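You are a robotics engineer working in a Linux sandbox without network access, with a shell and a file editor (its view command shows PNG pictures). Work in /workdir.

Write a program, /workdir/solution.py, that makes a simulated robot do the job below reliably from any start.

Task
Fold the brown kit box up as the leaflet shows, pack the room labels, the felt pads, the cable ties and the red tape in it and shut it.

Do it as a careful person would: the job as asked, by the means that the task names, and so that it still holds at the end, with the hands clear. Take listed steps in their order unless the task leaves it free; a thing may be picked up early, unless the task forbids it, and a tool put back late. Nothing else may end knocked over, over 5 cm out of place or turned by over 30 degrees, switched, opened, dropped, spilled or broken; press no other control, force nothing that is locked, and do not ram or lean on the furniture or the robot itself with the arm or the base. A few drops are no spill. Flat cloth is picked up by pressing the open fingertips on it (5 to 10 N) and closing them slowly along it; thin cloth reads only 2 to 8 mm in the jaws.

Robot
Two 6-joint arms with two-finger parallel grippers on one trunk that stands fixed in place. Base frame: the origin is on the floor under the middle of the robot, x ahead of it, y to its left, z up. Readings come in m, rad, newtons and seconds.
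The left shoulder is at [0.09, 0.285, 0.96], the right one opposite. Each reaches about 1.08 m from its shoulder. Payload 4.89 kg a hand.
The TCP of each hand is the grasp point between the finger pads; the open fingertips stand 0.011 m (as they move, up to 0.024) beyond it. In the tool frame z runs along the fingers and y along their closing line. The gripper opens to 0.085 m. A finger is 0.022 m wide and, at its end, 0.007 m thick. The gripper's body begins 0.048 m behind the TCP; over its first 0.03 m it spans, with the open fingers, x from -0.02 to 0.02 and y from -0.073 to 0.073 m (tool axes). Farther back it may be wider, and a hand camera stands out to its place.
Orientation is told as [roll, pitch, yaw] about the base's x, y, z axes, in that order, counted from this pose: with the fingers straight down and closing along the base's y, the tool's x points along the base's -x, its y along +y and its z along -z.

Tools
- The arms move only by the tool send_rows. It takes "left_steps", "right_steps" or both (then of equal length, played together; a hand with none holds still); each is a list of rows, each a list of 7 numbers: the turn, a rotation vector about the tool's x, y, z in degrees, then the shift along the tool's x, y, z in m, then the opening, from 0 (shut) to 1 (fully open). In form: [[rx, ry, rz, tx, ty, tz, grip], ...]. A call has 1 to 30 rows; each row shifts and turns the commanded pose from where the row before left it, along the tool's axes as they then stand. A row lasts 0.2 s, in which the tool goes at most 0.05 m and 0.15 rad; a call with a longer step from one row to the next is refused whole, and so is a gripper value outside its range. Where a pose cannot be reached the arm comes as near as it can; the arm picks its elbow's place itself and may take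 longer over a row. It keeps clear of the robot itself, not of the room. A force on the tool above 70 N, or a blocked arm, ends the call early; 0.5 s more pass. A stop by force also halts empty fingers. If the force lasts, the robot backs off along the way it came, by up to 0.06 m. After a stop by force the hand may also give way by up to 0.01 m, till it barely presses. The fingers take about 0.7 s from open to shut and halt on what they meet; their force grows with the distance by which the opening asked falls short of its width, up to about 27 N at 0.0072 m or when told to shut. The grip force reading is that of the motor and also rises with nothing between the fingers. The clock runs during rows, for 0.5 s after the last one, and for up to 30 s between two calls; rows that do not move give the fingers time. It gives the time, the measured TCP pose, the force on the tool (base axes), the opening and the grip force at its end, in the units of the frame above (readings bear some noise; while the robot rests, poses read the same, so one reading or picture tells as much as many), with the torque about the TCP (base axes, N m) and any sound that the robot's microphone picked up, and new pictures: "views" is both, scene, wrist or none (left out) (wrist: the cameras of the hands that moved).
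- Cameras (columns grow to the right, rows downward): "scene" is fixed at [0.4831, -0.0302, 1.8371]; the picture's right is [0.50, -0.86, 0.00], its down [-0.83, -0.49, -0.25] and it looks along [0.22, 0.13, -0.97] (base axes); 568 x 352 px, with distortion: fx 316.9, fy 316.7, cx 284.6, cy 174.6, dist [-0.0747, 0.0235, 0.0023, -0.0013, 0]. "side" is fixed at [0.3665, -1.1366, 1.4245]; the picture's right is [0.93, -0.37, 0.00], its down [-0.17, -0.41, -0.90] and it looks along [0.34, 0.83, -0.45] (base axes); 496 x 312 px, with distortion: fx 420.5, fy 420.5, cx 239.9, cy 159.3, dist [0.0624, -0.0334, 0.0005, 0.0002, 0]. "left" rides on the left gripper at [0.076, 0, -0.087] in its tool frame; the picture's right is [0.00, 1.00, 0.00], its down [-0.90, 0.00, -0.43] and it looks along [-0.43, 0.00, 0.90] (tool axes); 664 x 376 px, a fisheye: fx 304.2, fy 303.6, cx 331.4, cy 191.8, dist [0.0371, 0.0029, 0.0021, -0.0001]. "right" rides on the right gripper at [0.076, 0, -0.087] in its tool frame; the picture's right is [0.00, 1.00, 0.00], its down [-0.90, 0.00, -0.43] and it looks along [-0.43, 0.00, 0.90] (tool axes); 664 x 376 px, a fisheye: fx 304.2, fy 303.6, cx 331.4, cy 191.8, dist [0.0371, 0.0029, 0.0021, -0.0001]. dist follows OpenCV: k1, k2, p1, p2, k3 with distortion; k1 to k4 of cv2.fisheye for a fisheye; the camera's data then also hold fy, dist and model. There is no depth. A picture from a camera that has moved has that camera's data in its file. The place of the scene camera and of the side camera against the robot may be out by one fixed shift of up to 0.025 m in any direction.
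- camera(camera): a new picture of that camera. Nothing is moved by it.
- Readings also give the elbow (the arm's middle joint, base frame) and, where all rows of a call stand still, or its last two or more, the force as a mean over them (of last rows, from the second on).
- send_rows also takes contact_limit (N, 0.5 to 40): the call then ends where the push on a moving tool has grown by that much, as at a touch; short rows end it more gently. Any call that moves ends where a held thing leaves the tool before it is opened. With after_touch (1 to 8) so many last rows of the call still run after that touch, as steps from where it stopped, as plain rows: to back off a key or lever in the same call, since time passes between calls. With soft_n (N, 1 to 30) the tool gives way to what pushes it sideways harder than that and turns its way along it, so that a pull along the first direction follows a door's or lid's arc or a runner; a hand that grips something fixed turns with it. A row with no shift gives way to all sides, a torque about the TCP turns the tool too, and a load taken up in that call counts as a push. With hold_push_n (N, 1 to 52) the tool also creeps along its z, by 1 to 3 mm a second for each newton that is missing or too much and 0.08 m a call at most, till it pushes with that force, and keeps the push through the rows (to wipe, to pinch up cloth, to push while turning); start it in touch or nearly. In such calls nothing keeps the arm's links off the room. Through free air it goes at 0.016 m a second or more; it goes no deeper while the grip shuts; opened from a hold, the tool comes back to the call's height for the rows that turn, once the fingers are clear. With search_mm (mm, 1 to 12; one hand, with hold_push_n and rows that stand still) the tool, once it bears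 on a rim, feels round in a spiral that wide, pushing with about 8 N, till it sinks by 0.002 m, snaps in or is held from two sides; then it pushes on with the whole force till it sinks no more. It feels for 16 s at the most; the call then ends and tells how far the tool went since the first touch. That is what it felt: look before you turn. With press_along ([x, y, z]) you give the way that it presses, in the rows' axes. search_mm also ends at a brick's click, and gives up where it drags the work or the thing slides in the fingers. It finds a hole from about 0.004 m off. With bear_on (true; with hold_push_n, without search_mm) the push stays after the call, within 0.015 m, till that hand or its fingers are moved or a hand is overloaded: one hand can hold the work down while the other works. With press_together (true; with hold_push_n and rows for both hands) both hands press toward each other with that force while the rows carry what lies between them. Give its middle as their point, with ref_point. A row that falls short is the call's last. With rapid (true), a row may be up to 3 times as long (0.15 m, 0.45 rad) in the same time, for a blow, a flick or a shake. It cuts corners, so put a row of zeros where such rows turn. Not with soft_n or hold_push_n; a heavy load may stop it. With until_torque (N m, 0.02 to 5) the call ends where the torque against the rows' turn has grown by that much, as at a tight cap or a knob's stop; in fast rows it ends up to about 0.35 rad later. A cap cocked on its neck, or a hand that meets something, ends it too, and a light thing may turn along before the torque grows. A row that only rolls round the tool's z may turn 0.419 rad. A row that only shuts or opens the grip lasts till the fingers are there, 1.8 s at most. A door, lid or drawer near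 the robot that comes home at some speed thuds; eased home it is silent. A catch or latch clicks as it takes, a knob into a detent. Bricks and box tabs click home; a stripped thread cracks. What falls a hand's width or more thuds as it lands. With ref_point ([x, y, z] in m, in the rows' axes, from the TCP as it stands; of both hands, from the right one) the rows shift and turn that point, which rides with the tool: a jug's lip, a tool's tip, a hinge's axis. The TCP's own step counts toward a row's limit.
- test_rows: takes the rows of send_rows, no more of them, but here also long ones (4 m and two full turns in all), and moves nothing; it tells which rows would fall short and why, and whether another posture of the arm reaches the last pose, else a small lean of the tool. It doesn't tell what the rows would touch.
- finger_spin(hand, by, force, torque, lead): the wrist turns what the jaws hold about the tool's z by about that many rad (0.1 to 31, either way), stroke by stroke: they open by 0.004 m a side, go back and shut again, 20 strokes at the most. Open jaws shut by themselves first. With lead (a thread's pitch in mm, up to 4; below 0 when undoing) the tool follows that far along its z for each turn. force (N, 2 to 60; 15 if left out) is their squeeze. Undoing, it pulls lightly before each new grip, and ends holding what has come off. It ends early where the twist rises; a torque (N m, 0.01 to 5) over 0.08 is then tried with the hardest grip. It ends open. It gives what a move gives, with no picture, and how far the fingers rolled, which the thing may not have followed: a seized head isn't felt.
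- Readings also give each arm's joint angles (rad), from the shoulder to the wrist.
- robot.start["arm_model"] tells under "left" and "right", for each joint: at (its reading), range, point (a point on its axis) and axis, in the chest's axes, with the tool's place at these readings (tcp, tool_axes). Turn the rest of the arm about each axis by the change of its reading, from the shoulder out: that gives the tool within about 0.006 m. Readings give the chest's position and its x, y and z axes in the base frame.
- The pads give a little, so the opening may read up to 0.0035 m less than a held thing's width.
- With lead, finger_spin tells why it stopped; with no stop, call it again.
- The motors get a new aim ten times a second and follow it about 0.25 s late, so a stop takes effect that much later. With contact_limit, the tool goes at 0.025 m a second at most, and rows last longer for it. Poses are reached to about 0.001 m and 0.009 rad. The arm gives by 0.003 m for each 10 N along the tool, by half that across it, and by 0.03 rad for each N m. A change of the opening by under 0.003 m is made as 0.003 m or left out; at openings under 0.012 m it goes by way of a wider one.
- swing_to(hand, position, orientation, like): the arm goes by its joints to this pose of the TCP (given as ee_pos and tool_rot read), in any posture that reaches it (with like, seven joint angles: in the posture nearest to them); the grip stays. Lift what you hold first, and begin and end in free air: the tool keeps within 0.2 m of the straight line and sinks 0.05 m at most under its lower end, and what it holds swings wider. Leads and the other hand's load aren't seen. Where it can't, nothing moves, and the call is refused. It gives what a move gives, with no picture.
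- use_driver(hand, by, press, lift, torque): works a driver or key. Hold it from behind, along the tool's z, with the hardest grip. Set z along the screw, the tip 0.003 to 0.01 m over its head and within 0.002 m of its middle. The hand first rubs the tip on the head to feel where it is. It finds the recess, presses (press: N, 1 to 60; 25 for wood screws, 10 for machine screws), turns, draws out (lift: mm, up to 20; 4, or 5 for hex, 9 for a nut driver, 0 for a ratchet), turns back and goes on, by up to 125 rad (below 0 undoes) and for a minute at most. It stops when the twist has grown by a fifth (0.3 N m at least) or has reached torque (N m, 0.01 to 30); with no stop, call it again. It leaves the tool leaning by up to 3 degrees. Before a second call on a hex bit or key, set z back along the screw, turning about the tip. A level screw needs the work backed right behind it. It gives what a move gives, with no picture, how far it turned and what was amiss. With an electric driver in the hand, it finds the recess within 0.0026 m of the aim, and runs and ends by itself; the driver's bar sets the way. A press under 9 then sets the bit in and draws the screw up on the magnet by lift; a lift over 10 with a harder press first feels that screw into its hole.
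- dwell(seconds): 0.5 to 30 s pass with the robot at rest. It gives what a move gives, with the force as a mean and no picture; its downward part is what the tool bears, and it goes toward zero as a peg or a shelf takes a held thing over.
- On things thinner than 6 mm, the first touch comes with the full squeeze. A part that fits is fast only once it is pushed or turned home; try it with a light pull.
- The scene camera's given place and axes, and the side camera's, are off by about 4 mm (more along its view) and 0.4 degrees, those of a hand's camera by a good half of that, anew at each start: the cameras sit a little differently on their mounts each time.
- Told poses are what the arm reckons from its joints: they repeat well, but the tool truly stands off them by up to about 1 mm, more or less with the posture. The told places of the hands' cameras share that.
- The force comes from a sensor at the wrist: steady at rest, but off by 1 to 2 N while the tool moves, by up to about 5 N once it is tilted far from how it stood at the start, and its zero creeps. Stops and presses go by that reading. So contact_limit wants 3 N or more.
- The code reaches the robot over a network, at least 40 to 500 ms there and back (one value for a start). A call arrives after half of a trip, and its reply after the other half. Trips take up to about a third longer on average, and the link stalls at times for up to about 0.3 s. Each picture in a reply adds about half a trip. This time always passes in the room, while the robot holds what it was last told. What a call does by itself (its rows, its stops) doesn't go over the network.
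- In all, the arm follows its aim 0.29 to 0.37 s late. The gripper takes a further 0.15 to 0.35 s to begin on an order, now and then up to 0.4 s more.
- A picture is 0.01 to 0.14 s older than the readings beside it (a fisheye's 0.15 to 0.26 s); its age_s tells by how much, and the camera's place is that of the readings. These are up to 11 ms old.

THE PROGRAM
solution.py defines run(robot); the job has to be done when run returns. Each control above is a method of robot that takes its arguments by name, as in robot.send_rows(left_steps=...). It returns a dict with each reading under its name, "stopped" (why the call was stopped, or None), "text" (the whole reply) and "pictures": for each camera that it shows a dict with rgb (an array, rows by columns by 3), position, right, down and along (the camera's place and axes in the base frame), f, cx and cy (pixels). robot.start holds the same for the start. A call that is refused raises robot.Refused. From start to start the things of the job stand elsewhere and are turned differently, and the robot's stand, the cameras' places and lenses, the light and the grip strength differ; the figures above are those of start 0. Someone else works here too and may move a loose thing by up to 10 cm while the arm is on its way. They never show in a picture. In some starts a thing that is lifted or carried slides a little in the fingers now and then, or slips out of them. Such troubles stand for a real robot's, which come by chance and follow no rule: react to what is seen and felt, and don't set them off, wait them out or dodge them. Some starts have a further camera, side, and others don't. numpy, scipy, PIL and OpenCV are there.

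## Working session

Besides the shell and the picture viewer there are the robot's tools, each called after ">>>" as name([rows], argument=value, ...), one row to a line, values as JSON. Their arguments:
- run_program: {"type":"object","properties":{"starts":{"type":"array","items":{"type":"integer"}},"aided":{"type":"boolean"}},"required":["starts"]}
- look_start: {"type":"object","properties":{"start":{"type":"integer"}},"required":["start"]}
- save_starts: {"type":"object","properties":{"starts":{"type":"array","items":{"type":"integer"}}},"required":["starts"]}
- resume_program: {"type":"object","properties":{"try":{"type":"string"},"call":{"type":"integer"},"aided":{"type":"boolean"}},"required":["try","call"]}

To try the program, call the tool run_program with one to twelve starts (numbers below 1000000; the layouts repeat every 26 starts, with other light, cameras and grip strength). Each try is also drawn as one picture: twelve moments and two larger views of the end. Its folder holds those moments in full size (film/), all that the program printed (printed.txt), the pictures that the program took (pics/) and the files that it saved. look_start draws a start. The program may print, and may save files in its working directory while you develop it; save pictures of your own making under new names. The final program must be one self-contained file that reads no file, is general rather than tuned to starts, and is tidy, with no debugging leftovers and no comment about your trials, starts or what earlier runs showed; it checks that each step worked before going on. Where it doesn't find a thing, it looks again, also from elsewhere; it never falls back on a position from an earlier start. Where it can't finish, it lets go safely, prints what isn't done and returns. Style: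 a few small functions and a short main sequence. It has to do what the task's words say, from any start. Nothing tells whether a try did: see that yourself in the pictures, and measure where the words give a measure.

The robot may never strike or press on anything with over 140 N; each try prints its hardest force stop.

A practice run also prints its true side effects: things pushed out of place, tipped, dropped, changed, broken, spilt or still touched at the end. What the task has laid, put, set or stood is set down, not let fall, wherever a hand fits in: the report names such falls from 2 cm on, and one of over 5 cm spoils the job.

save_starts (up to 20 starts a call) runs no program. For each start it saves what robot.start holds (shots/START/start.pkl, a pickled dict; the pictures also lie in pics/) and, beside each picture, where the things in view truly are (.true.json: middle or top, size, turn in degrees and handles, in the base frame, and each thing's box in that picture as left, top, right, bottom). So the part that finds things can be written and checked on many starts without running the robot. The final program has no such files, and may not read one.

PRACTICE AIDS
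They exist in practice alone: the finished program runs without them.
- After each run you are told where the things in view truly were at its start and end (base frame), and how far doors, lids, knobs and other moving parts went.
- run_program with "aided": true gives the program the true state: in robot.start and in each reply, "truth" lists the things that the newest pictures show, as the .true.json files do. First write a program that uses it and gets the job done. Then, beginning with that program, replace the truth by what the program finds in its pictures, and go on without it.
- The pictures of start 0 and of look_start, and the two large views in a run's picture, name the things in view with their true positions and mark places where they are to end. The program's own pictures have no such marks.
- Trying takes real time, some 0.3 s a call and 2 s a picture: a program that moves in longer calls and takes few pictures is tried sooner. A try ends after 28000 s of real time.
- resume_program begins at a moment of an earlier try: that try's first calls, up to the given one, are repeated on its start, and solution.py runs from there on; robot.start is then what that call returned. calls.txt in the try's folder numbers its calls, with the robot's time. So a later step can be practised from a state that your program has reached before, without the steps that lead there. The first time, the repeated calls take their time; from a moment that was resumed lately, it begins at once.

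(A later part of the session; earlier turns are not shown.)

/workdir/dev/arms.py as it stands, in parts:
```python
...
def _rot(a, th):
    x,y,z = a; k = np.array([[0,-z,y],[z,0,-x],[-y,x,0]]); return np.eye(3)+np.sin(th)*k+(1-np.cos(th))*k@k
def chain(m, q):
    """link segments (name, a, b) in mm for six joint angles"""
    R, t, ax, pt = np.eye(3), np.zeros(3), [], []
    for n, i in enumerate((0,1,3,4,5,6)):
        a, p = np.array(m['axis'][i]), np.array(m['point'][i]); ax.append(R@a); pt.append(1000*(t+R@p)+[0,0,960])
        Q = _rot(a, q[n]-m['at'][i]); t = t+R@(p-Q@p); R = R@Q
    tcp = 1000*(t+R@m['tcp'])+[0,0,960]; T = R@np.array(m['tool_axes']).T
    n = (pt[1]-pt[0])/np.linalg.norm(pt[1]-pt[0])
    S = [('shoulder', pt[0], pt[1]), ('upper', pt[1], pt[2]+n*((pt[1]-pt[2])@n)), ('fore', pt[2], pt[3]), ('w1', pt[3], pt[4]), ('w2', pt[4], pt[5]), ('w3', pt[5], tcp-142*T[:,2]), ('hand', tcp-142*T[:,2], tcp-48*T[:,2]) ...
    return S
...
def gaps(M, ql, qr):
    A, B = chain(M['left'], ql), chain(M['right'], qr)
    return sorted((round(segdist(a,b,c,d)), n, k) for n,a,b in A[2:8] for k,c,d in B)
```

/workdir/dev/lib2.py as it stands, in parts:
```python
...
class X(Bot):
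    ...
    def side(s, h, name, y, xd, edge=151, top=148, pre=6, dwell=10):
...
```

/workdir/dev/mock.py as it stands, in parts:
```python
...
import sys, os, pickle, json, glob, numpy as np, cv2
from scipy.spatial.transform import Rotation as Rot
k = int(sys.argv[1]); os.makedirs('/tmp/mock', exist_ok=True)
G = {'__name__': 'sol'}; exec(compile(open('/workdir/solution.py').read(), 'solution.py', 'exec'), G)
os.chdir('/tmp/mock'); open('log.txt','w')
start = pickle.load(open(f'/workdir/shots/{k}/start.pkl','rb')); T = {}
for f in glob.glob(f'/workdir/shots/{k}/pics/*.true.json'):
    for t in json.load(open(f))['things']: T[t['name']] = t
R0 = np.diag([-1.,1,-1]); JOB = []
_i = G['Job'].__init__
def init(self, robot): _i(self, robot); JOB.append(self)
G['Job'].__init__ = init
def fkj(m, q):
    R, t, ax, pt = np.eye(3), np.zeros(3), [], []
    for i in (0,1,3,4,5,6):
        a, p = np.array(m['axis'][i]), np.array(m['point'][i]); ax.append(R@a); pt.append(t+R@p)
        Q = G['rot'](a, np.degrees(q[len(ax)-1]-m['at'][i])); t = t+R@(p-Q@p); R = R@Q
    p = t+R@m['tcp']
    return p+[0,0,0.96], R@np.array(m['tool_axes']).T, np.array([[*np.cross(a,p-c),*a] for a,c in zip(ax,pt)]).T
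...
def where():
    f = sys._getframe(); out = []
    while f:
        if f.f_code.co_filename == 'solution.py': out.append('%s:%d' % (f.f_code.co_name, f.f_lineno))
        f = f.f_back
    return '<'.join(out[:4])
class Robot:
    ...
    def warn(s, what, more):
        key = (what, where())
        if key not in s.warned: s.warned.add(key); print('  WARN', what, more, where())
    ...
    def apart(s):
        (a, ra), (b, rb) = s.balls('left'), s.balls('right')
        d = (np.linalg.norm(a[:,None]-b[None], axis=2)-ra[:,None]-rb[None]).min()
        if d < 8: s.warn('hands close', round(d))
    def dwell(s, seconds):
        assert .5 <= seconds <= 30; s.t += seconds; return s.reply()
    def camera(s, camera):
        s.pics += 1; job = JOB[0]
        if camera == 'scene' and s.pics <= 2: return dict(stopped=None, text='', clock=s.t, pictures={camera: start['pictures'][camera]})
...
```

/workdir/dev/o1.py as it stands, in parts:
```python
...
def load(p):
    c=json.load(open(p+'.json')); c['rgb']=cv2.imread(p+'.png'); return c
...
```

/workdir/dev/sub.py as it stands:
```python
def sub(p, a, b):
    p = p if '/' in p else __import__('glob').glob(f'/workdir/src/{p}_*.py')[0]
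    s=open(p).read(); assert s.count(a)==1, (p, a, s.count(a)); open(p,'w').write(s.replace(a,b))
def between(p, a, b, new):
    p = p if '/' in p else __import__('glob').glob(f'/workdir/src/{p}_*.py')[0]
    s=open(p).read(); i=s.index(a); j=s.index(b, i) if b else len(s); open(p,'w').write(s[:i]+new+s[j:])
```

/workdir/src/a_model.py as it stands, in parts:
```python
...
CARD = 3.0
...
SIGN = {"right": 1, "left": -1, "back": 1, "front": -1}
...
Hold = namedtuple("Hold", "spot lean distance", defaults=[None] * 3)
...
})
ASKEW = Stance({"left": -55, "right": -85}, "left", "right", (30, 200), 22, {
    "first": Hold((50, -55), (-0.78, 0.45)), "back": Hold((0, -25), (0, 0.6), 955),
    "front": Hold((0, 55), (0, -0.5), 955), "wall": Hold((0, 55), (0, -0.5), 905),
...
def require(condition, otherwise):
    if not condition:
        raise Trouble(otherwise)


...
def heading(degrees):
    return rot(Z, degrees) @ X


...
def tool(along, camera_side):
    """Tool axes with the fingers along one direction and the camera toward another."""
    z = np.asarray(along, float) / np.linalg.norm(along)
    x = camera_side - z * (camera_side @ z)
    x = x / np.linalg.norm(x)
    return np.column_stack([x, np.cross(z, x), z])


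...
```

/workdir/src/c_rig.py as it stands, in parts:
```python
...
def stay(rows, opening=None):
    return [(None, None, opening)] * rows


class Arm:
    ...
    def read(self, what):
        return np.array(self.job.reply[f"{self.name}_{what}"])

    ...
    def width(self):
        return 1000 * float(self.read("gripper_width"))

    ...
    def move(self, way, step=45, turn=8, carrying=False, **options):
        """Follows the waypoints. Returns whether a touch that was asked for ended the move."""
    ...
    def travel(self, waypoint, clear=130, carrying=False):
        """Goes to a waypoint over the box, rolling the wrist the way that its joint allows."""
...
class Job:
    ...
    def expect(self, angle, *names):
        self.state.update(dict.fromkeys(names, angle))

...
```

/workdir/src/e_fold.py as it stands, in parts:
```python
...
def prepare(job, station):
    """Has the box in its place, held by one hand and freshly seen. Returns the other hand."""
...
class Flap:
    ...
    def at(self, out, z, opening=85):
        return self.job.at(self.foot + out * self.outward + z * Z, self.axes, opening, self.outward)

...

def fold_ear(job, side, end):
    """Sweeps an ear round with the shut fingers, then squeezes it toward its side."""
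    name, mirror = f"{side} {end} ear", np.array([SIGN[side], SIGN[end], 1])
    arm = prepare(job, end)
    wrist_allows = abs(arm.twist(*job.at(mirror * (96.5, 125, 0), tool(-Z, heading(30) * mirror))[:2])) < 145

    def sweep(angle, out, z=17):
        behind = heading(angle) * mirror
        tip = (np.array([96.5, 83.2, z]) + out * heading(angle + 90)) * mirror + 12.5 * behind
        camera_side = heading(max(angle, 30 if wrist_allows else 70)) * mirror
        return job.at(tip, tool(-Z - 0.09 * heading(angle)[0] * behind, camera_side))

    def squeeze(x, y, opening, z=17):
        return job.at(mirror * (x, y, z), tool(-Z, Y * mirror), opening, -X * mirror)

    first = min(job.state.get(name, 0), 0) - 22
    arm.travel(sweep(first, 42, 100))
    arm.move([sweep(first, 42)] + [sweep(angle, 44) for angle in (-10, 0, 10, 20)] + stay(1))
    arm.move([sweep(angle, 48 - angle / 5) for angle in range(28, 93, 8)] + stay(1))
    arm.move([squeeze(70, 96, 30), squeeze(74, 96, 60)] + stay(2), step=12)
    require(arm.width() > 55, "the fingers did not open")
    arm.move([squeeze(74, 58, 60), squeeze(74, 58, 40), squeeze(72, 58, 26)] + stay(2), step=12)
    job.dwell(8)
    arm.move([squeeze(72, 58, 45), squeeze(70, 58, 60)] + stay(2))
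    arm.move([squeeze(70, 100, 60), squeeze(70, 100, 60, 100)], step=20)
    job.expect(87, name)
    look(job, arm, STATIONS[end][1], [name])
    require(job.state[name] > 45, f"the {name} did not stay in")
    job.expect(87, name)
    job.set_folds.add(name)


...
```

```bash
cd /workdir; python3 - <<'EOF'
s=open('dev/arms.py').read()
s=s.replace("('w2', pt[4], pt[5]), ('w3', pt[5], tcp-142*T[:,2])","('w2', pt[4], tcp-242*T[:,2]), ('w3', tcp-242*T[:,2], tcp-142*T[:,2])")
s+='''
from scipy.spatial.transform import Rotation as Rot
def fkj(m, q):
    R, t, ax, pt = np.eye(3), np.zeros(3), [], []
    for i in (0,1,3,4,5,6):
        a, p = np.array(m['axis'][i]), np.array(m['point'][i]); ax.append(R@a); pt.append(t+R@p)
        Q = _rot(a, q[len(ax)-1]-m['at'][i]); t = t+R@(p-Q@p); R = R@Q
    p = t+R@m['tcp']
    return p+[0,0,0.96], R@np.array(m['tool_axes']).T, np.array([[*np.cross(a,p-c),*a] for a,c in zip(ax,pt)]).T
def ik(m, q, p, R):
    lo, hi = np.array([m['range'][i] for i in (0,1,3,4,5,6)]).T
    for it in range(40):
        P, Q, J = fkj(m, q); e = np.r_[p-P, Rot.from_matrix(R@Q.T).as_rotvec()]
        if np.abs(e).max() < 2e-4: break
        q = np.clip(q+np.linalg.solve(J.T@J+1e-5*np.eye(6), J.T@e).clip(-.3,.3), lo, hi)
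    return q, np.abs(e).max()
'''
open('dev/arms.py','w').write(s)
EOF
python3 - <<'EOF'
import pickle,re,sys,numpy as np
sys.path.insert(0,'dev'); from arms import *
M=pickle.load(open('shots/3/start.pkl','rb'))['arm_model']; ix=[0,1,3,4,5,6]
D=pickle.load(open('runs/052_start3/probe.pkl','rb'))
from collections import defaultdict
B=defaultdict(list)
for e in D:
    m=re.search(r'row 2: ([^;]*); short by ([\d.]+)',e['text']); a,b=e['a'],e['b']
    p=b[0]+(a[0]-b[0])*1000*float(m[2])/260
    q,err=ik(M['left'],np.array(e['ql'])[ix],p/1000,a[1])
    g=gaps(M,q,np.array(e['qr'])[ix]); B[g[0][1:]].append((g[0][0],e['z']))
for k,v in B.items(): print(k,sorted(v))
EOF
```

```text
('w1', 'upper') [(86, 50), (87, 50), (87, 115), (87, 115), (87, 115), (88, 50), (88, 115), (88, 115), (89, 50), (89, 50), (89, 115), (90, 50), (90, 50), (90, 115), (91, 50), (92, 115), (92, 115), (93, 115), (93, 115), (94, 50), (97, 50), (98, 50), (98, 50), (99, 50), (99, 50), (100, 50), (101, 115), (103, 50), (106, 50), (107, 2), (107, 2), (108, 2), (110, 2), (111, 2), (111, 2), (111, 50), (113, 2), (113, 2), (115, 2), (116, 2), (116, 2), (117, 2), (118, 2), (118, 2), (119, 2), (120, 2), (121, 2), (123, 2), (123, 2), (125, 2), (126, 2), (128, 2), (128, 2)]
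('w2', 'upper') [(85, 50), (87, 50), (87, 50), (87, 115), (87, 115), (87, 115), (88, 115), (88, 115), (88, 115), (88, 115), (88, 115), (89, 50), (91, 50), (92, 50), (93, 115), (93, 115), (94, 50), (94, 115), (94, 115), (95, 115), (96, 50), (97, 115), (99, 115), (100, 50), (100, 50), (101, 115), (104, 115), (105, 50), (107, 115), (108, 2), (108, 50), (108, 50), (109, 50), (110, 2), (112, 50), (112, 50), (112, 115), (114, 2), (114, 2), (114, 2), (115, 2), (115, 50), (115, 50), (116, 2), (120, 115), (121, 2), (122, 2), (123, 2), (125, 2), (126, 2), (126, 115), (127, 2), (129, 115)]
('w3', 'w1') [(102, 50), (107, 2), (110, 2)]
('hand', 'w1') [(107, 115)]
('w3', 'shoulder') [(121, 2), (123, 2)]
('hand', 'shoulder') [(138, 50), (138, 50)]
('fingers', 'shoulder') [(143, 115), (145, 115)]
('hand', 'upper') [(136, 115), (143, 115)]
('w3', 'upper') [(125, 50), (135, 115)]
```

```bash
cd /workdir; cat > /tmp/e1.py <<'EOF'
exec(open('/workdir/dev/sub.py').read())
between('e', 'def fold_ear', '''    job.expect(87, name)
    look''', '''def fold_ear(job, side, end):
    """Sweeps an ear round with the outer finger, then squeezes it toward its side."""
    name, mirror = f"{side} {end} ear", np.array([SIGN[side], SIGN[end], 1])
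    arm, axes = prepare(job, end), tool(-Z, Y * mirror)

    def sweep(angle, opening=85, z=17):
        corner = (96.5, 83.2, z) + min(48 - angle / 5, 42) * heading(angle + 90) + CARD / 2 * heading(angle)
        return job.at(mirror * (corner + 11 * Y), axes, opening, X * mirror)

    def squeeze(x, y, opening, z=17):
        return job.at(mirror * (x, y, z), axes, opening, -X * mirror)

    arm.travel(sweep(-50, z=100))
    arm.move([sweep(-50)] + stay(1) + [sweep(angle) for angle in range(-20, 101, 8)] + stay(1))
    arm.move([sweep(100, opening) for opening in (65, 45, 25, 0)] + stay(3))
    arm.move([squeeze(70, 96, 30), squeeze(74, 96, 50)] + stay(2), step=12)
    require(arm.width() > 45, "the fingers did not open")
    arm.move([squeeze(74, 58, 50), squeeze(74, 58, 40), squeeze(72, 58, 26)] + stay(2), step=12)
    job.dwell(8)
    arm.move([squeeze(72, 58, 45), squeeze(70, 58, 50)] + stay(2))
    arm.move([squeeze(70, 100, 50), squeeze(70, 100, 50, 100)], step=20)
''')
sub('a', 'Hold((50, -55), (-0.78, 0.45))', 'Hold((50, -55), (-0.55, 0.7))')
m='/workdir/dev/mock.py'
sub(m, "        if d < 8: s.warn('hands close', round(d))\n", """        if d < 8: s.warn('hands close', round(d))
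        if os.environ.get('GAPS'):
            g = arms.gaps(start['arm_model'], s.q['left'], s.q['right'])[0]
            if g[0] < 140: GAP[where()] = min(GAP.get(where(), (999,)), (*g, round(s.p['left'][2]*1000-740)))
""")
sub(m, "k = int(sys.argv[1])", "import arms; GAP = {}\nk = int(sys.argv[1])")
s=open(m).read(); open(m,'w').write(s+"for w, g in GAP.items(): print('gap', g, w)\n")
EOF
python3 /tmp/e1.py; dev/mk; for k in 3 24; do (GAPS=1 python3 dev/mock.py $k > /tmp/m$k.txt 2>&1 &) ; done; sleep 75; for k in 3 24; do echo == $k; tail -n 40 /tmp/m$k.txt; done
```

```text
== 3
The box is folded, packed and shut.
mock done: t=956 calls=324 pics=55
gap (120, 'fingers', 'fingers', -30) move:472<dbg_move:1351<push_over:819<stand_flap:845
gap (120, 'fingers', 'fingers', -30) move:472<dbg_move:1351<push_over:824<stand_flap:845
gap (134, 'w1', 'upper', 202) move:472<dbg_move:1351<travel:515<calibrate:654
gap (86, 'w2', 'upper', 129) move:472<dbg_move:1351<travel:515<fold_ear:893
gap (101, 'w2', 'upper', 68) move:472<dbg_move:1351<fold_ear:894<wrapped:1372
gap (123, 'w1', 'upper', 40) move:472<dbg_move:1351<fold_ear:895<wrapped:1372
gap (98, 'w1', 'upper', 37) move:472<dbg_move:1351<fold_ear:896<wrapped:1372
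gap (99, 'w1', 'upper', 37) move:472<dbg_move:1351<fold_ear:898<wrapped:1372
gap (109, 'w1', 'upper', 37) move:472<dbg_move:1351<fold_ear:900<wrapped:1372
gap (80, 'w2', 'upper', 120) move:472<dbg_move:1351<fold_ear:901<wrapped:1372
gap (78, 'w2', 'upper', 129) move:472<dbg_move:1351<travel:515<look:634
gap (111, 'hand', 'w1', 217) move:472<dbg_move:1351<travel:515<hold:707
gap (121, 'w2', 'fingers', -28) move:472<dbg_move:1351<swing_wall:916<raise_back_wall:993
gap (138, 'fingers', 'fingers', 124) move:472<dbg_move:1351<press_lid:1105<shut_lid:1134
gap (135, 'fingers', 'fingers', 88) move:472<dbg_move:1351<press_lid:1107<shut_lid:1134
gap (133, 'fingers', 'fingers', 60) move:472<dbg_move:1351<press_lid:1109<shut_lid:1134
gap (133, 'fingers', 'fingers', 77) move:472<dbg_move:1351<press_lid:1113<shut_lid:1134
== 24
The box is folded, packed and shut.
mock done: t=967 calls=324 pics=55
gap (120, 'fingers', 'fingers', -30) move:472<dbg_move:1351<push_over:819<stand_flap:845
gap (120, 'fingers', 'fingers', -30) move:472<dbg_move:1351<push_over:824<stand_flap:845
gap (97, 'w2', 'upper', 129) move:472<dbg_move:1351<travel:515<fold_ear:893
gap (114, 'w2', 'upper', 68) move:472<dbg_move:1351<fold_ear:894<wrapped:1372
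gap (137, 'w1', 'upper', 40) move:472<dbg_move:1351<fold_ear:895<wrapped:1372
gap (113, 'w1', 'upper', 37) move:472<dbg_move:1351<fold_ear:896<wrapped:1372
gap (114, 'w1', 'upper', 37) move:472<dbg_move:1351<fold_ear:898<wrapped:1372
gap (124, 'w1', 'upper', 37) move:472<dbg_move:1351<fold_ear:900<wrapped:1372
gap (92, 'w2', 'upper', 120) move:472<dbg_move:1351<fold_ear:901<wrapped:1372
gap (89, 'w2', 'upper', 129) move:472<dbg_move:1351<travel:515<look:634
gap (111, 'w3', 'w1', 217) move:472<dbg_move:1351<travel:515<hold:707
gap (120, 'w2', 'fingers', -26) move:472<dbg_move:1351<swing_wall:916<raise_back_wall:993
gap (138, 'fingers', 'fingers', 124) move:472<dbg_move:1351<press_lid:1105<shut_lid:1134
gap (135, 'fingers', 'fingers', 88) move:472<dbg_move:1351<press_lid:1107<shut_lid:1134
gap (133, 'fingers', 'fingers', 60) move:472<dbg_move:1351<press_lid:1109<shut_lid:1134
gap (133, 'fingers', 'fingers', 77) move:472<dbg_move:1351<press_lid:1113<shut_lid:1134
```

```bash
cd /workdir; cat > /tmp/e1.py <<'EOF'
exec(open('/workdir/dev/sub.py').read())
between('e', '    arm.move([squeeze(70, 96, 30)', '''    job.expect(87, name)
    look''', '''    arm.move([squeeze(64, 96, 25), squeeze(66, 96, 48)] + stay(3), step=12)
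    require(arm.width() > 44, "the fingers did not open")
    arm.move([squeeze(68, 80, 48), squeeze(74, 58, 40), squeeze(72, 58, 26)] + stay(2), step=12)
    job.dwell(8)
    arm.move([squeeze(70, 58, 42), squeeze(66, 58, 48)] + stay(2))
    arm.move([squeeze(66, 100, 48), squeeze(66, 100, 48, 100)], step=20)
''')
sub('a', '(30, 200), 22', '(35, 190), 22')
EOF
python3 /tmp/e1.py; dev/mk
```

```text
(no output)
```

>>> run_program(starts=[3,24], aided=true)

```text
start 3: the program ran to its end; ended at 535 s after 186 calls; force stops 0; side effects: none; picture: runs/053_start3/film.png
truly, at the start (base frame, m): brown kit box middle [0.459, -0.62, 0.741], turned 159.0 degrees; room labels middle [0.696, -0.392, 0.753], turned 145.0 degrees; brown kit box inside top [0.459, -0.622, 0.743], turned 159.0 degrees; felt pads middle [0.694, -0.305, 0.754], turned 137.0 degrees; cable ties middle [0.804, -0.229, 0.753], turned 144.0 degrees; red tape middle [0.782, -0.297, 0.753], turned 142.0 degrees; brown kit box right side middle [0.343, -0.576, 0.741], turned to 0.0 degrees (shut 90.0, open 0.0); brown kit box right front ear middle [0.384, -0.471, 0.741], turned to -0.0 degrees (shut 90.0, open 0.0); brown kit box front wall middle [0.5, -0.513, 0.741], turned to -0.0 degrees (shut 90.0, open 0.0); brown kit box wall top middle [0.511, -0.485, 0.741], turned to -0.0 degrees (shut 90.0, open 0.0); brown kit box inner wall middle [0.522, -0.456, 0.741], turned to -0.0 degrees (shut 90.0, open 0.0); brown kit box right back ear middle [0.303, -0.681, 0.741], turned to 0.0 degrees (shut 90.0, open 0.0); brown kit box back wall middle [0.419, -0.727, 0.741], turned to -0.0 degrees (shut 90.0, open 0.0); brown kit box left side middle [0.575, -0.664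, 0.741], turned to 0.0 degrees (shut 90.0, open 0.0); brown kit box left front ear middle [0.615, -0.559, 0.741], turned to -0.0 degrees (shut 90.0, open 0.0); brown kit box left back ear middle [0.535, -0.77, 0.741], turned to 0.0 degrees (shut 90.0, open 0.0)
truly, at the end (base frame, m): brown kit box middle [0.44, -0.408, 0.741], turned -155.0 degrees; room labels middle [0.696, -0.392, 0.753], turned 145.0 degrees; brown kit box inside top [0.441, -0.409, 0.743], turned -155.0 degrees; felt pads middle [0.694, -0.305, 0.754], turned 137.0 degrees; cable ties middle [0.804, -0.229, 0.753], turned 144.0 degrees; red tape middle [0.782, -0.297, 0.753], turned 142.0 degrees; brown kit box right back ear middle [0.413, -0.517, 0.772], turned to 80.3 degrees (shut 90.0, open 0.0); brown kit box back wall middle [0.488, -0.511, 0.742], turned to 0.1 degrees (shut 90.0, open 0.0); brown kit box left back ear middle [0.538, -0.456, 0.77], turned to 86.5 degrees (shut 90.0, open 0.0); brown kit box right front ear middle [0.341, -0.361, 0.772], turned to 87.8 degrees (shut 90.0, open 0.0); brown kit box left front ear middle [0.466, -0.301, 0.77], turned to 86.0 degrees (shut 90.0, open 0.0); brown kit box front wall middle [0.392, -0.304, 0.741], turned to -1.9 degrees (shut 90.0, open 0.0); brown kit box wall top middle [0.379, -0.276, 0.74], turned to -0.2 degrees (shut 90.0, open 0.0); brown kit box lid middle [0.534, -0.61, 0.742], turned to -0.1 degrees (shut 90.0, open 0.0); brown kit box inner wall middle [0.366, -0.248, 0.738], turned to -0.1 degrees (shut 90.0, open 0.0); brown kit box left side middle [0.528, -0.366, 0.769], turned to 87.7 degrees (shut 90.0, open 0.0)
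truly, parts that move: brown kit box right side turns from 90 (shut) to 0 (open) degrees: 0 at the start, 0 to 147.4 on the way, 84.2 at the end; brown kit box right front ear turns from 90 (shut) to 0 (open) degrees: -0 at the start, -30 to 147 on the way, 87.8 at the end; brown kit box front wall turns from 90 (shut) to 0 (open) degrees: -0 at the start, -1.9 to 0.2 on the way, -1.9 at the end; brown kit box wall top turns from 90 (shut) to 0 (open) degrees: -0 at the start, -0.2 to -0 on the way, -0.2 at the end; brown kit box inner wall turns from 90 (shut) to 0 (open) degrees: -0 at the start, -0.1 to -0 on the way, -0.1 at the end; brown kit box right back ear turns from 90 (shut) to 0 (open) degrees: 0 at the start, -29.9 to 136 on the way, 80.3 at the end; brown kit box back wall turns from 90 (shut) to 0 (open) degrees: -0 at the start, -0.3 to 0.3 on the way, 0.1 at the end; brown kit box left side turns from 90 (shut) to 0 (open) degrees: 0 at the start, 0 to 146.7 on the way, 87.7 at the end
raise front wall: the edge did not come up
raise front wall: the edge did not come up
raise front wall: the edge did not come up
raise front wall: the edge did not come up
Not done: raise front wall, and the steps after it.

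start 24: the program ran to its end; ended at 548 s after 203 calls; force stops 0; side effects: none; picture: runs/053_start24/film.png
truly, at the start (base frame, m): brown kit box middle [0.464, -0.622, 0.741], turned 123.0 degrees; room labels middle [0.81, -0.403, 0.753], turned -127.0 degrees; brown kit box inside top [0.463, -0.623, 0.743], turned 123.0 degrees; felt pads middle [0.724, -0.402, 0.754], turned -135.0 degrees; cable ties middle [0.652, -0.289, 0.753], turned -128.0 degrees; red tape middle [0.719, -0.313, 0.753], turned -130.0 degrees; brown kit box right front ear middle [0.49, -0.457, 0.741], turned to -0.0 degrees (shut 90.0, open 0.0); brown kit box right side middle [0.396, -0.518, 0.741], turned to 0.0 degrees (shut 90.0, open 0.0); brown kit box front wall middle [0.56, -0.56, 0.741], turned to -0.0 degrees (shut 90.0, open 0.0); brown kit box wall top middle [0.585, -0.543, 0.741], turned to -0.0 degrees (shut 90.0, open 0.0); brown kit box inner wall middle [0.611, -0.526, 0.741], turned to -0.0 degrees (shut 90.0, open 0.0); brown kit box right back ear middle [0.302, -0.58, 0.741], turned to 0.0 degrees (shut 90.0, open 0.0); brown kit box back wall middle [0.368, -0.685, 0.741], turned to -0.0 degrees (shut 90.0, open 0.0); brown kit box left front ear middle [0.626, -0.664, 0.741], turned to -0.0 degrees (shut 90.0, open 0.0); brown kit box left side middle [0.532, -0.726, 0.741], turned to 0.0 degrees (shut 90.0, open 0.0)
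truly, at the end (base frame, m): brown kit box middle [0.448, -0.4, 0.741], turned -154.0 degrees; room labels middle [0.818, -0.404, 0.753], turned -129.0 degrees; brown kit box inside top [0.449, -0.401, 0.743], turned -154.0 degrees; felt pads middle [0.731, -0.4, 0.754], turned -137.0 degrees; cable ties middle [0.663, -0.285, 0.753], turned -130.0 degrees; red tape middle [0.729, -0.311, 0.753], turned -132.0 degrees; brown kit box back wall middle [0.498, -0.503, 0.742], turned to 0.0 degrees (shut 90.0, open 0.0); brown kit box left back ear middle [0.547, -0.447, 0.77], turned to 85.9 degrees (shut 90.0, open 0.0); brown kit box right back ear middle [0.416, -0.511, 0.777], turned to 84.3 degrees (shut 90.0, open 0.0); brown kit box left front ear middle [0.472, -0.287, 0.77], turned to 72.9 degrees (shut 90.0, open 0.0); brown kit box right front ear middle [0.337, -0.35, 0.776], turned to 71.5 degrees (shut 90.0, open 0.0); brown kit box front wall middle [0.399, -0.297, 0.741], turned to -1.8 degrees (shut 90.0, open 0.0); brown kit box wall top middle [0.386, -0.269, 0.74], turned to -0.5 degrees (shut 90.0, open 0.0); brown kit box lid middle [0.545, -0.601, 0.742], turned to -0.1 degrees (shut 90.0, open 0.0); brown kit box inner wall middle [0.372, -0.242, 0.738], turned to -0.3 degrees (shut 90.0, open 0.0); brown kit box left side middle [0.537, -0.357, 0.769], turned to 87.2 degrees (shut 90.0, open 0.0)
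truly, parts that move: brown kit box right front ear turns from 90 (shut) to 0 (open) degrees: -0 at the start, -32.9 to 132.2 on the way, 71.5 at the end; brown kit box right side turns from 90 (shut) to 0 (open) degrees: 0 at the start, 0 to 148 on the way, 71.8 at the end; brown kit box front wall turns from 90 (shut) to 0 (open) degrees: -0 at the start, -2 to 0.1 on the way, -1.8 at the end; brown kit box wall top turns from 90 (shut) to 0 (open) degrees: -0 at the start, -0.5 to -0 on the way, -0.5 at the end; brown kit box inner wall turns from 90 (shut) to 0 (open) degrees: -0 at the start, -0.3 to -0 on the way, -0.3 at the end; brown kit box right back ear turns from 90 (shut) to 0 (open) degrees: 0 at the start, -32.9 to 145.6 on the way, 84.3 at the end; brown kit box back wall turns from 90 (shut) to 0 (open) degrees: -0 at the start, -0.5 to 0.3 on the way, 0 at the end; brown kit box left front ear turns from 90 (shut) to 0 (open) degrees: -0 at the start, -26.8 to 134.2 on the way, 72.9 at the end
raise front wall: the edge did not come up
raise front wall: the edge did not come up
raise front wall: the edge did not come up
raise front wall: the edge did not come up
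Not done: raise front wall, and the steps after it.
```

```bash
cd /workdir; cat runs/053_start24/log.txt | cut -c1-150 | head -60; dev/mv 053_start24 55 160 'RS|LS|RFE|LFE|RBE|LBE' | grep -v "bear_down\|hold:"
```

```text
c0 t0 survey
  v3 r  err [-1.5  0.7  0.3] 
  v4 r  err [-2.  -2.5  0.3] 
  v5 r  err [ 0.9 -3.6  0.4] 
c13 t37 fold_side left
  v6 r  err [-0.3 -1.5  0.2] 
  v7 r  err [-0.5 -1.3  0. ] 
  v8 r  err [-0.3 -1.4 -0. ] 
  v9 r  err [ 0.  -1.  -0.5] LS=87/87 LFE=-0/-12 LBE=-1/-12
c37 t112 fold_side right
  v10 r  err [ 1.3 -2.   0.4] LFE=-1/-12 LBE=-2/-12
  v11 r  err [ 1.2 -2.4  0.4] LFE=-1/-12 LBE=-3/-12
  v12 r  err [ 1.  -1.4  0. ] RS=89/88 RFE=-1/-16 RBE=-0/-16 LFE=-2/-12 LBE=-6/-12
c62 t197 fold_ear right back
  v13 r  err [ 1.8 -1.5  0.1] RFE=-1/-16 RBE=87/85 LFE=-2/-12
c72 t230 fold_ear left back
  v14 r  err [ 1.  -1.5  0.1] RFE=-1/-16 LFE=-3/-12 LBE=90/86
c82 t264 fold_ear right front
  v15 l  err [0.1 0.4 0.3] RFE=-1/-16 LFE=-3/-12
  v16 l  err [-0.5  0.4  0.1] RFE=-1/-16 LFE=-4/-12
  v17 l  err [ 0.7 -2.4  0.1] RFE=-1/-16 LFE=-4/-12
  v18 l  err [ 1.3 -0.7  0.1] RFE=0/-16 LFE=-0/-12
  v19 l  err [ 1.9 -1.1  0. ] RFE=0/-16 LFE=-1/-12
  v20 l  err [ 0.4 -1.6  0.3] RFE=87/72 LFE=-1/-12
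c109 t336 fold_ear left front
  v21 l  err [ 1.9 -0.7 -0.3] RFE=87/72 LFE=-1/-12
  v22 l  err [ 0.7 -0.9 -0.2] RFE=87/72 LFE=-2/-12
  v23 l  err [ 0.9 -1.3  0. ] RFE=87/72 LFE=89/73
c136 t407 raise_front_wall
  v24 l  err [ 1.  -1.7 -0.3] RFE=87/72 LFE=87/73
  v25 l  err [ 1.  -0.4 -0.4] RFE=87/72 LFE=87/73
  TROUBLE c155 Trouble('the edge did not come up')
c158 t458 raise_front_wall
  v26 l  err [ 1.2 -1.4 -0.3] RFE=87/72 LFE=87/73
  v27 l  err [ 1.4 -0.5 -0.3] RFE=87/72 LFE=87/73
  TROUBLE c170 Trouble('the edge did not come up')
c173 t490 raise_front_wall
  v28 l  err [ 0.8 -1.3 -0.4] RFE=87/72 LFE=87/73
  v29 l  err [ 1.  -0.4 -0.4] RFE=87/72 LFE=87/73
  TROUBLE c185 Trouble('the edge did not come up')
c188 t519 raise_front_wall
  v30 l  err [ 1.3 -0.5 -0.4] RFE=87/72 LFE=87/73
  v31 l  err [ 1.4 -0.6 -0.4] RFE=87/72 LFE=87/73
  TROUBLE c200 Trouble('the edge did not come up')
c56 t170 r lift:803 e [0 0 -1] F [-0.4 0.1 -0.1] w85.1 g0 H38 K0 486,-432,741 -154.0 0 LFE=-12 LS=87 LBE=-12
c57 t175 r lift:807 e [-3 -2 4] F [-9.8 -7. 10.1] w85.8 g0 H37 K0 488,-432,741 -153.0 0 RS=56 LFE=-12 LS=87 LBE=-12
c58 t180 r push_over:819 e [-1 -1 3] F [-5.6 -2.1 10.6] w35.2 g4 H36 K0 488,-432,741 -153.0 0 RFE=-28 RS=147 RBE=-28 LFE=-12 LS=87 LBE=-12
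c60 t193 r push_over:824 e [1 0 0] F [-0.2 -0.3 -0.8] w33.9 g0 H37 K0 488,-432,741 -153.0 0 RFE=-16 RS=88 RBE=-16 LFE=-12 LS=87 LBE=-12
c61 t197 r look:634 e [1 0 -1] F [-0.3 -0.4 -0.3] w0.0 g31 H37 K0 488,-432,741 -153.0 0 RFE=-16 RS=88 RBE=-16 LFE=-12 LS=87 LBE=-12
c63 t203 r fold_ear:893 e [0 0 0] F [-0.3 -0.1 0.2] w84.8 g0 H37 K0 488,-432,741 -153.0 0 RFE=-16 RS=88 RBE=-16 LFE=-12 LS=87 LBE=-12
c64 t208 r fold_ear:894 e [0 0 0] F [1.3 -1.6 1. ] w84.8 g0 H37 K0 488,-432,741 -153.0 0 RFE=-16 RS=85 RBE=100 LFE=-12 LS=87 LBE=-12
c65 t210 r fold_ear:895 e [0 0 0] F [1.2 -1.4 1.1] w0.0 g32 H37 K0 488,-432,741 -153.0 0 RFE=-16 RS=84 RBE=100 LFE=-12 LS=87 LBE=-12
c66 t212 r fold_ear:896 e [0 0 0] F [0.3 -0.5 0.4] w48.3 g0 H37 K0 487,-432,741 -153.0 0 RFE=-16 RS=78 RBE=90 LFE=-12 LS=87 LBE=-12
c67 t214 r fold_ear:898 e [0 0 0] F [-1.7 -2.8 -0.7] w26.9 g1 H37 K0 487,-432,741 -153.0 0 RFE=-16 RS=90 RBE=146 LFE=-12 LS=87 LBE=-12
c69 t224 r fold_ear:900 e [1 0 0] F [-0.1 -0.5 0. ] w48.0 g0 H37 K0 487,-432,741 -153.0 0 RFE=-16 RS=88 RBE=138 LFE=-12 LS=87 LBE=-12
c70 t226 r fold_ear:901 e [0 0 0] F [0. -0.1 -0.5] w48.0 g0 H37 K0 487,-432,741 -153.0 0 RFE=-16 RS=85 RBE=85 LFE=-12 LS=87 LBE=-12
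c71 t230 r look:634 e [0 0 0] F [-0.4 0.2 -0.1] w0.0 g21 H37 K0 487,-432,741 -153.0 0 RFE=-16 RS=85 RBE=85 LFE=-12 LS=87 LBE=-12
c73 t236 r fold_ear:893 e [0 0 0] F [-0.5 -0.3 0. ] w85.1 g0 H37 K0 487,-432,741 -153.0 0 RFE=-16 RS=85 RBE=85 LFE=-12 LS=87 LBE=-12
c74 t241 r fold_ear:894 e [1 0 0] F [0.6 -1.5 1.4] w85.1 g0 H37 K0 487,-432,741 -153.0 0 RFE=-16 RS=85 RBE=85 LFE=-12 LS=84 LBE=100
c75 t243 r fold_ear:895 e [0 0 0] F [0. -1.3 1. ] w0.0 g33 H37 K0 487,-432,741 -153.0 0 RFE=-16 RS=85 RBE=85 LFE=-12 LS=84 LBE=101
c76 t245 r fold_ear:896 e [0 -1 0] F [0. -0.4 -0.1] w48.0 g0 H37 K0 487,-432,741 -153.0 0 RFE=-16 RS=85 RBE=85 LFE=-12 LS=80 LBE=90
c77 t247 r fold_ear:898 e [0 0 0] F [0.4 -0.9 -0.2] w25.9 g0 H37 K0 487,-432,741 -153.0 0 RFE=-16 RS=85 RBE=85 LFE=-12 LS=88 LBE=148
c79 t257 r fold_ear:900 e [0 0 0] F [0. -0.6 -0.3] w48.0 g0 H36 K0 487,-432,741 -153.0 0 RFE=-16 RS=85 RBE=85 LFE=-12 LS=84 LBE=139
c80 t259 r fold_ear:901 e [1 -1 0] F [0. -0.3 -0.4] w48.0 g0 H37 K0 487,-432,741 -153.0 0 RFE=-16 RS=85 RBE=85 LFE=-12 LS=83 LBE=86
c81 t264 r look:634 e [0 -1 -1] F [0. 0.5 0. ] w0.0 g22 H37 K0 487,-432,741 -153.0 0 RFE=-16 RS=85 RBE=85 LFE=-12 LS=83 LBE=86
c83 t267 l leave:527 e [0 0 0] F [1.6 0.6 -0.5] w0.0 g32 K0 486,-431,741 -153.0 0 RFE=-16 RS=85 RBE=85 LFE=-12 LS=83 LBE=86
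c84 t271 l calibrate:654 e [0 -1 0] F [0.4 -1.2 -0.1] w0.0 g33 K0 486,-431,741 -153.0 0 RFE=-16 RS=85 RBE=85 LFE=-12 LS=83 LBE=86
c86 t277 l calibrate:654 e [0 0 0] F [0.1 -0.5 0.5] w0.0 g32 K0 486,-431,741 -153.0 0 RFE=-16 RS=85 RBE=85 LFE=-12 LS=83 LBE=86
c88 t282 l calibrate:654 e [0 -1 0] F [0.6 -0.2 -0.1] w0.0 g32 K0 486,-431,741 -153.0 0 RFE=-16 RS=85 RBE=85 LFE=-12 LS=83 LBE=86
c90 t285 l look:634 e [0 0 0] F [0.6 0. -0.1] w0.0 g32 K0 486,-431,741 -153.0 0 RFE=-16 RS=85 RBE=85 LFE=-12 LS=83 LBE=86
c98 t302 l look:634 e [0 0 0] F [0. -0.9 0.5] w0.0 g33 H39 K0 486,-431,741 -153.0 0 RFE=-16 RS=85 RBE=85 LFE=-12 LS=83 LBE=86
c100 t308 l fold_ear:893 e [0 0 0] F [0.4 -0.3 0.2] w85.1 g0 H38 K0 486,-431,741 -153.0 0 RFE=-16 RS=85 RBE=85 LFE=-12 LS=83 LBE=86
c101 t312 l fold_ear:894 e [0 0 0] F [0.8 1. 1.5] w85.1 g0 H38 K0 486,-431,741 -153.0 0 RFE=105 RS=85 RBE=85 LFE=-12 LS=83 LBE=86
c102 t315 l fold_ear:895 e [0 0 1] F [0.6 1.1 1.3] w0.0 g31 H38 K0 486,-431,741 -153.0 0 RFE=104 RS=82 RBE=85 LFE=-12 LS=83 LBE=86
c103 t316 l fold_ear:896 e [0 1 0] F [0.5 0.4 -0.2] w48.0 g0 H38 K0 486,-431,741 -153.0 0 RFE=94 RS=64 RBE=85 LFE=-12 LS=83 LBE=86
c104 t319 l fold_ear:898 e [1 0 0] F [-1. 0.4 0.2] w26.2 g0 H33 K0 484,-447,741 -142.0 0 RFE=120 RS=88 RBE=84 LFE=-12 LS=83 LBE=86
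c106 t329 l fold_ear:900 e [1 0 1] F [1.5 1.9 0.7] w48.3 g0 H34 K0 483,-445,741 -142.0 0 RFE=132 RS=68 RBE=84 LFE=-12 LS=83 LBE=86
c107 t331 l fold_ear:901 e [0 0 0] F [0.7 -0.4 0.1] w48.3 g0 H35 K0 482,-445,741 -142.0 0 RFE=72 RS=71 RBE=84 LFE=-12 LS=83 LBE=86
c108 t336 l look:634 e [1 0 0] F [0.2 -0.6 0.3] w0.0 g32 H35 K0 482,-444,741 -142.0 0 RFE=72 RS=71 RBE=84 LFE=-12 LS=83 LBE=86
c110 t341 l park:645 e [-1 0 -1] F [-0.2 -0.3 0.3] w0.0 g32 H35 K0 482,-444,741 -142.0 0 RFE=72 RS=71 RBE=84 LFE=-12 LS=83 LBE=86
c111 t343 r leave:527 e [0 1 0] F [0.3 -1.3 -0.3] w0.0 g22 K0 48,-443,741 -142.0 0 RFE=72 RS=71 RBE=84 LFE=-12 LS=83 LBE=86
c112 t346 r carry_box:740 e [0 0 0] F [-0.1 0. -0.2] w70.4 g0 K0 48,-443,741 -142.0 0 RFE=72 RS=71 RBE=84 LFE=-12 LS=83 LBE=86
c113 t348 r carry_box:741 e [-1 0 -1] F [0.3 0.4 0. ] w40.3 g0 K0 48,-443,741 -142.0 0 RFE=72 RS=71 RBE=84 LFE=-12 LS=83 LBE=86
c114 t349 r carry_box:742 e [0 0 0] F [0. -0.3 0.1] w2.9 g36 K0 48,-443,742 -141.0 0 RFE=72 RS=71 RBE=84 LFE=-12 LS=90 LBE=86
c115 t352 r carry_box:747 e [0 0 0] F [0.3 -0.1 -0.2] w2.9 g35 K0 483,-433,742 -153.0 0 RFE=72 RS=72 RBE=84 LFE=-12 LS=89 LBE=86
c116 t354 r carry_box:748 e [0 0 0] F [0.3 -0.3 -0.5] w60.2 g0 K0 483,-433,742 -153.0 0 RFE=72 RS=72 RBE=84 LFE=-12 LS=87 LBE=86
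c117 t359 l look:634 e [1 0 0] F [0.6 0.4 0.6] w0.0 g32 K0 483,-433,742 -153.0 0 RFE=72 RS=72 RBE=84 LFE=-12 LS=87 LBE=86
c125 t374 l look:634 e [0 0 1] F [0.9 0.2 0.1] w0.0 g31 H38 K0 484,-433,741 -153.0 0 RFE=72 RS=72 RBE=84 LFE=-12 LS=87 LBE=86
c127 t379 l fold_ear:893 e [0 1 0] F [-0.2 -0.4 -0.2] w85.1 g0 H38 K0 484,-433,741 -153.0 0 RFE=72 RS=72 RBE=84 LFE=-12 LS=87 LBE=86
c128 t384 l fold_ear:894 e [0 -1 0] F [0.2 1.1 2.6] w85.1 g0 H38 K0 484,-433,741 -153.0 0 RFE=72 RS=72 RBE=84 LFE=106 LS=85 LBE=86
c129 t386 l fold_ear:895 e [0 0 1] F [-0.5 -1. 2.9] w0.0 g30 H38 K0 484,-433,741 -153.0 0 RFE=72 RS=72 RBE=84 LFE=104 LS=84 LBE=86
c130 t388 l fold_ear:896 e [0 0 0] F [0. 0.5 0.5] w48.0 g0 H37 K0 484,-433,741 -153.0 0 RFE=72 RS=72 RBE=84 LFE=94 LS=64 LBE=86
c131 t390 l fold_ear:898 e [0 0 -1] F [0.1 0.8 0.8] w25.9 g0 H36 K0 498,-441,741 -164.0 0 RFE=72 RS=72 RBE=84 LFE=121 LS=89 LBE=86
c133 t400 l fold_ear:900 e [-1 -1 0] F [-1.5 0.4 1. ] w48.0 g0 H37 K0 498,-439,741 -164.0 0 RFE=72 RS=72 RBE=84 LFE=134 LS=68 LBE=86
c134 t403 l fold_ear:901 e [0 0 0] F [0.8 -0.4 0.2] w48.0 g0 H37 K0 498,-439,741 -164.0 0 RFE=72 RS=72 RBE=84 LFE=73 LS=70 LBE=86
c135 t407 l look:634 e [0 -1 0] F [0.9 -0.1 0.5] w0.0 g30 H38 K0 498,-438,741 -164.0 0 RFE=72 RS=72 RBE=84 LFE=73 LS=70 LBE=86
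c137 t412 l park:645 e [0 0 1] F [0.2 -1.1 0.4] w0.0 g31 H38 K0 498,-438,741 -164.0 0 RFE=72 RS=72 RBE=84 LFE=73 LS=70 LBE=86
c138 t414 r leave:527 e [-1 1 0] F [0.7 -1.1 -0.9] w0.0 g33 K0 497,-436,741 -164.0 0 RFE=72 RS=72 RBE=84 LFE=73 LS=70 LBE=86
c139 t417 r carry_box:740 e [0 -1 0] F [-0.4 -0.3 -0.1] w70.4 g0 K0 497,-436,741 -164.0 0 RFE=72 RS=72 RBE=84 LFE=73 LS=70 LBE=86
c140 t418 r carry_box:741 e [0 0 0] F [0.6 0. -0.1] w40.3 g0 K0 497,-436,741 -164.0 0 RFE=72 RS=72 RBE=84 LFE=73 LS=70 LBE=86
c141 t420 r carry_box:742 e [0 0 0] F [0.2 -0.3 0.6] w2.9 g36 K0 498,-437,742 -164.0 0 RFE=72 RS=72 RBE=84 LFE=73 LS=90 LBE=86
c142 t423 r carry_box:747 e [-1 0 -1] F [0.1 0.1 -0.3] w2.9 g36 K0 446,-395,742 -154.0 0 RFE=72 RS=72 RBE=84 LFE=73 LS=90 LBE=86
c143 t425 r carry_box:748 e [0 0 -1] F [0.2 -0.3 -0.6] w60.2 g0 K0 447,-395,741 -154.0 0 RFE=72 RS=72 RBE=84 LFE=73 LS=87 LBE=86
c144 t430 l look:634 e [0 0 1] F [0.6 -0.4 0.9] w0.0 g31 K0 447,-395,741 -154.0 0 RFE=72 RS=72 RBE=84 LFE=73 LS=87 LBE=86
c152 t445 l look:634 e [0 0 0] F [0.7 -1. 1. ] w0.0 g31 H39 K0 447,-396,741 -154.0 0 RFE=72 RS=72 RBE=84 LFE=73 LS=87 LBE=86
c154 t449 l lift:803 e [0 0 0] F [1. -0.7 0.1] w85.1 g0 H40 K0 447,-396,741 -154.0 0 RFE=72 RS=72 RBE=84 LFE=73 LS=87 LBE=86
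c155 t453 l lift:807 e [0 1 0] F [0.9 -0.4 1. ] w85.1 g0 H39 K0 447,-396,741 -154.0 0 RFE=72 RS=72 RBE=84 LFE=73 LS=87 LBE=86
c156 t454 l let_go:1275 e [0 1 1] F [0.6 -0.5 0.8] w85.1 g0 H39 K0 447,-396,741 -154.0 0 RFE=72 RS=72 RBE=84 LFE=73 LS=87 LBE=86
c157 t456 l let_go:1276 e [0 1 0] F [0.4 -1. 0.1] w85.1 g0 H40 K0 447,-396,741 -154.0 0 RFE=72 RS=72 RBE=84 LFE=73 LS=87 LBE=86
c158 t458 r let_go:1276 e [1 1 0] F [0.6 -1. -1. ] w0.0 g33 K0 447,-396,741 -154.0 0 RFE=72 RS=72 RBE=84 LFE=73 LS=87 LBE=86
c159 t462 l look:634 e [0 -1 0] F [1. -0.4 0.7] w0.0 g32 K0 447,-396,741 -154.0 0 RFE=72 RS=72 RBE=84 LFE=73 LS=87 LBE=86
```

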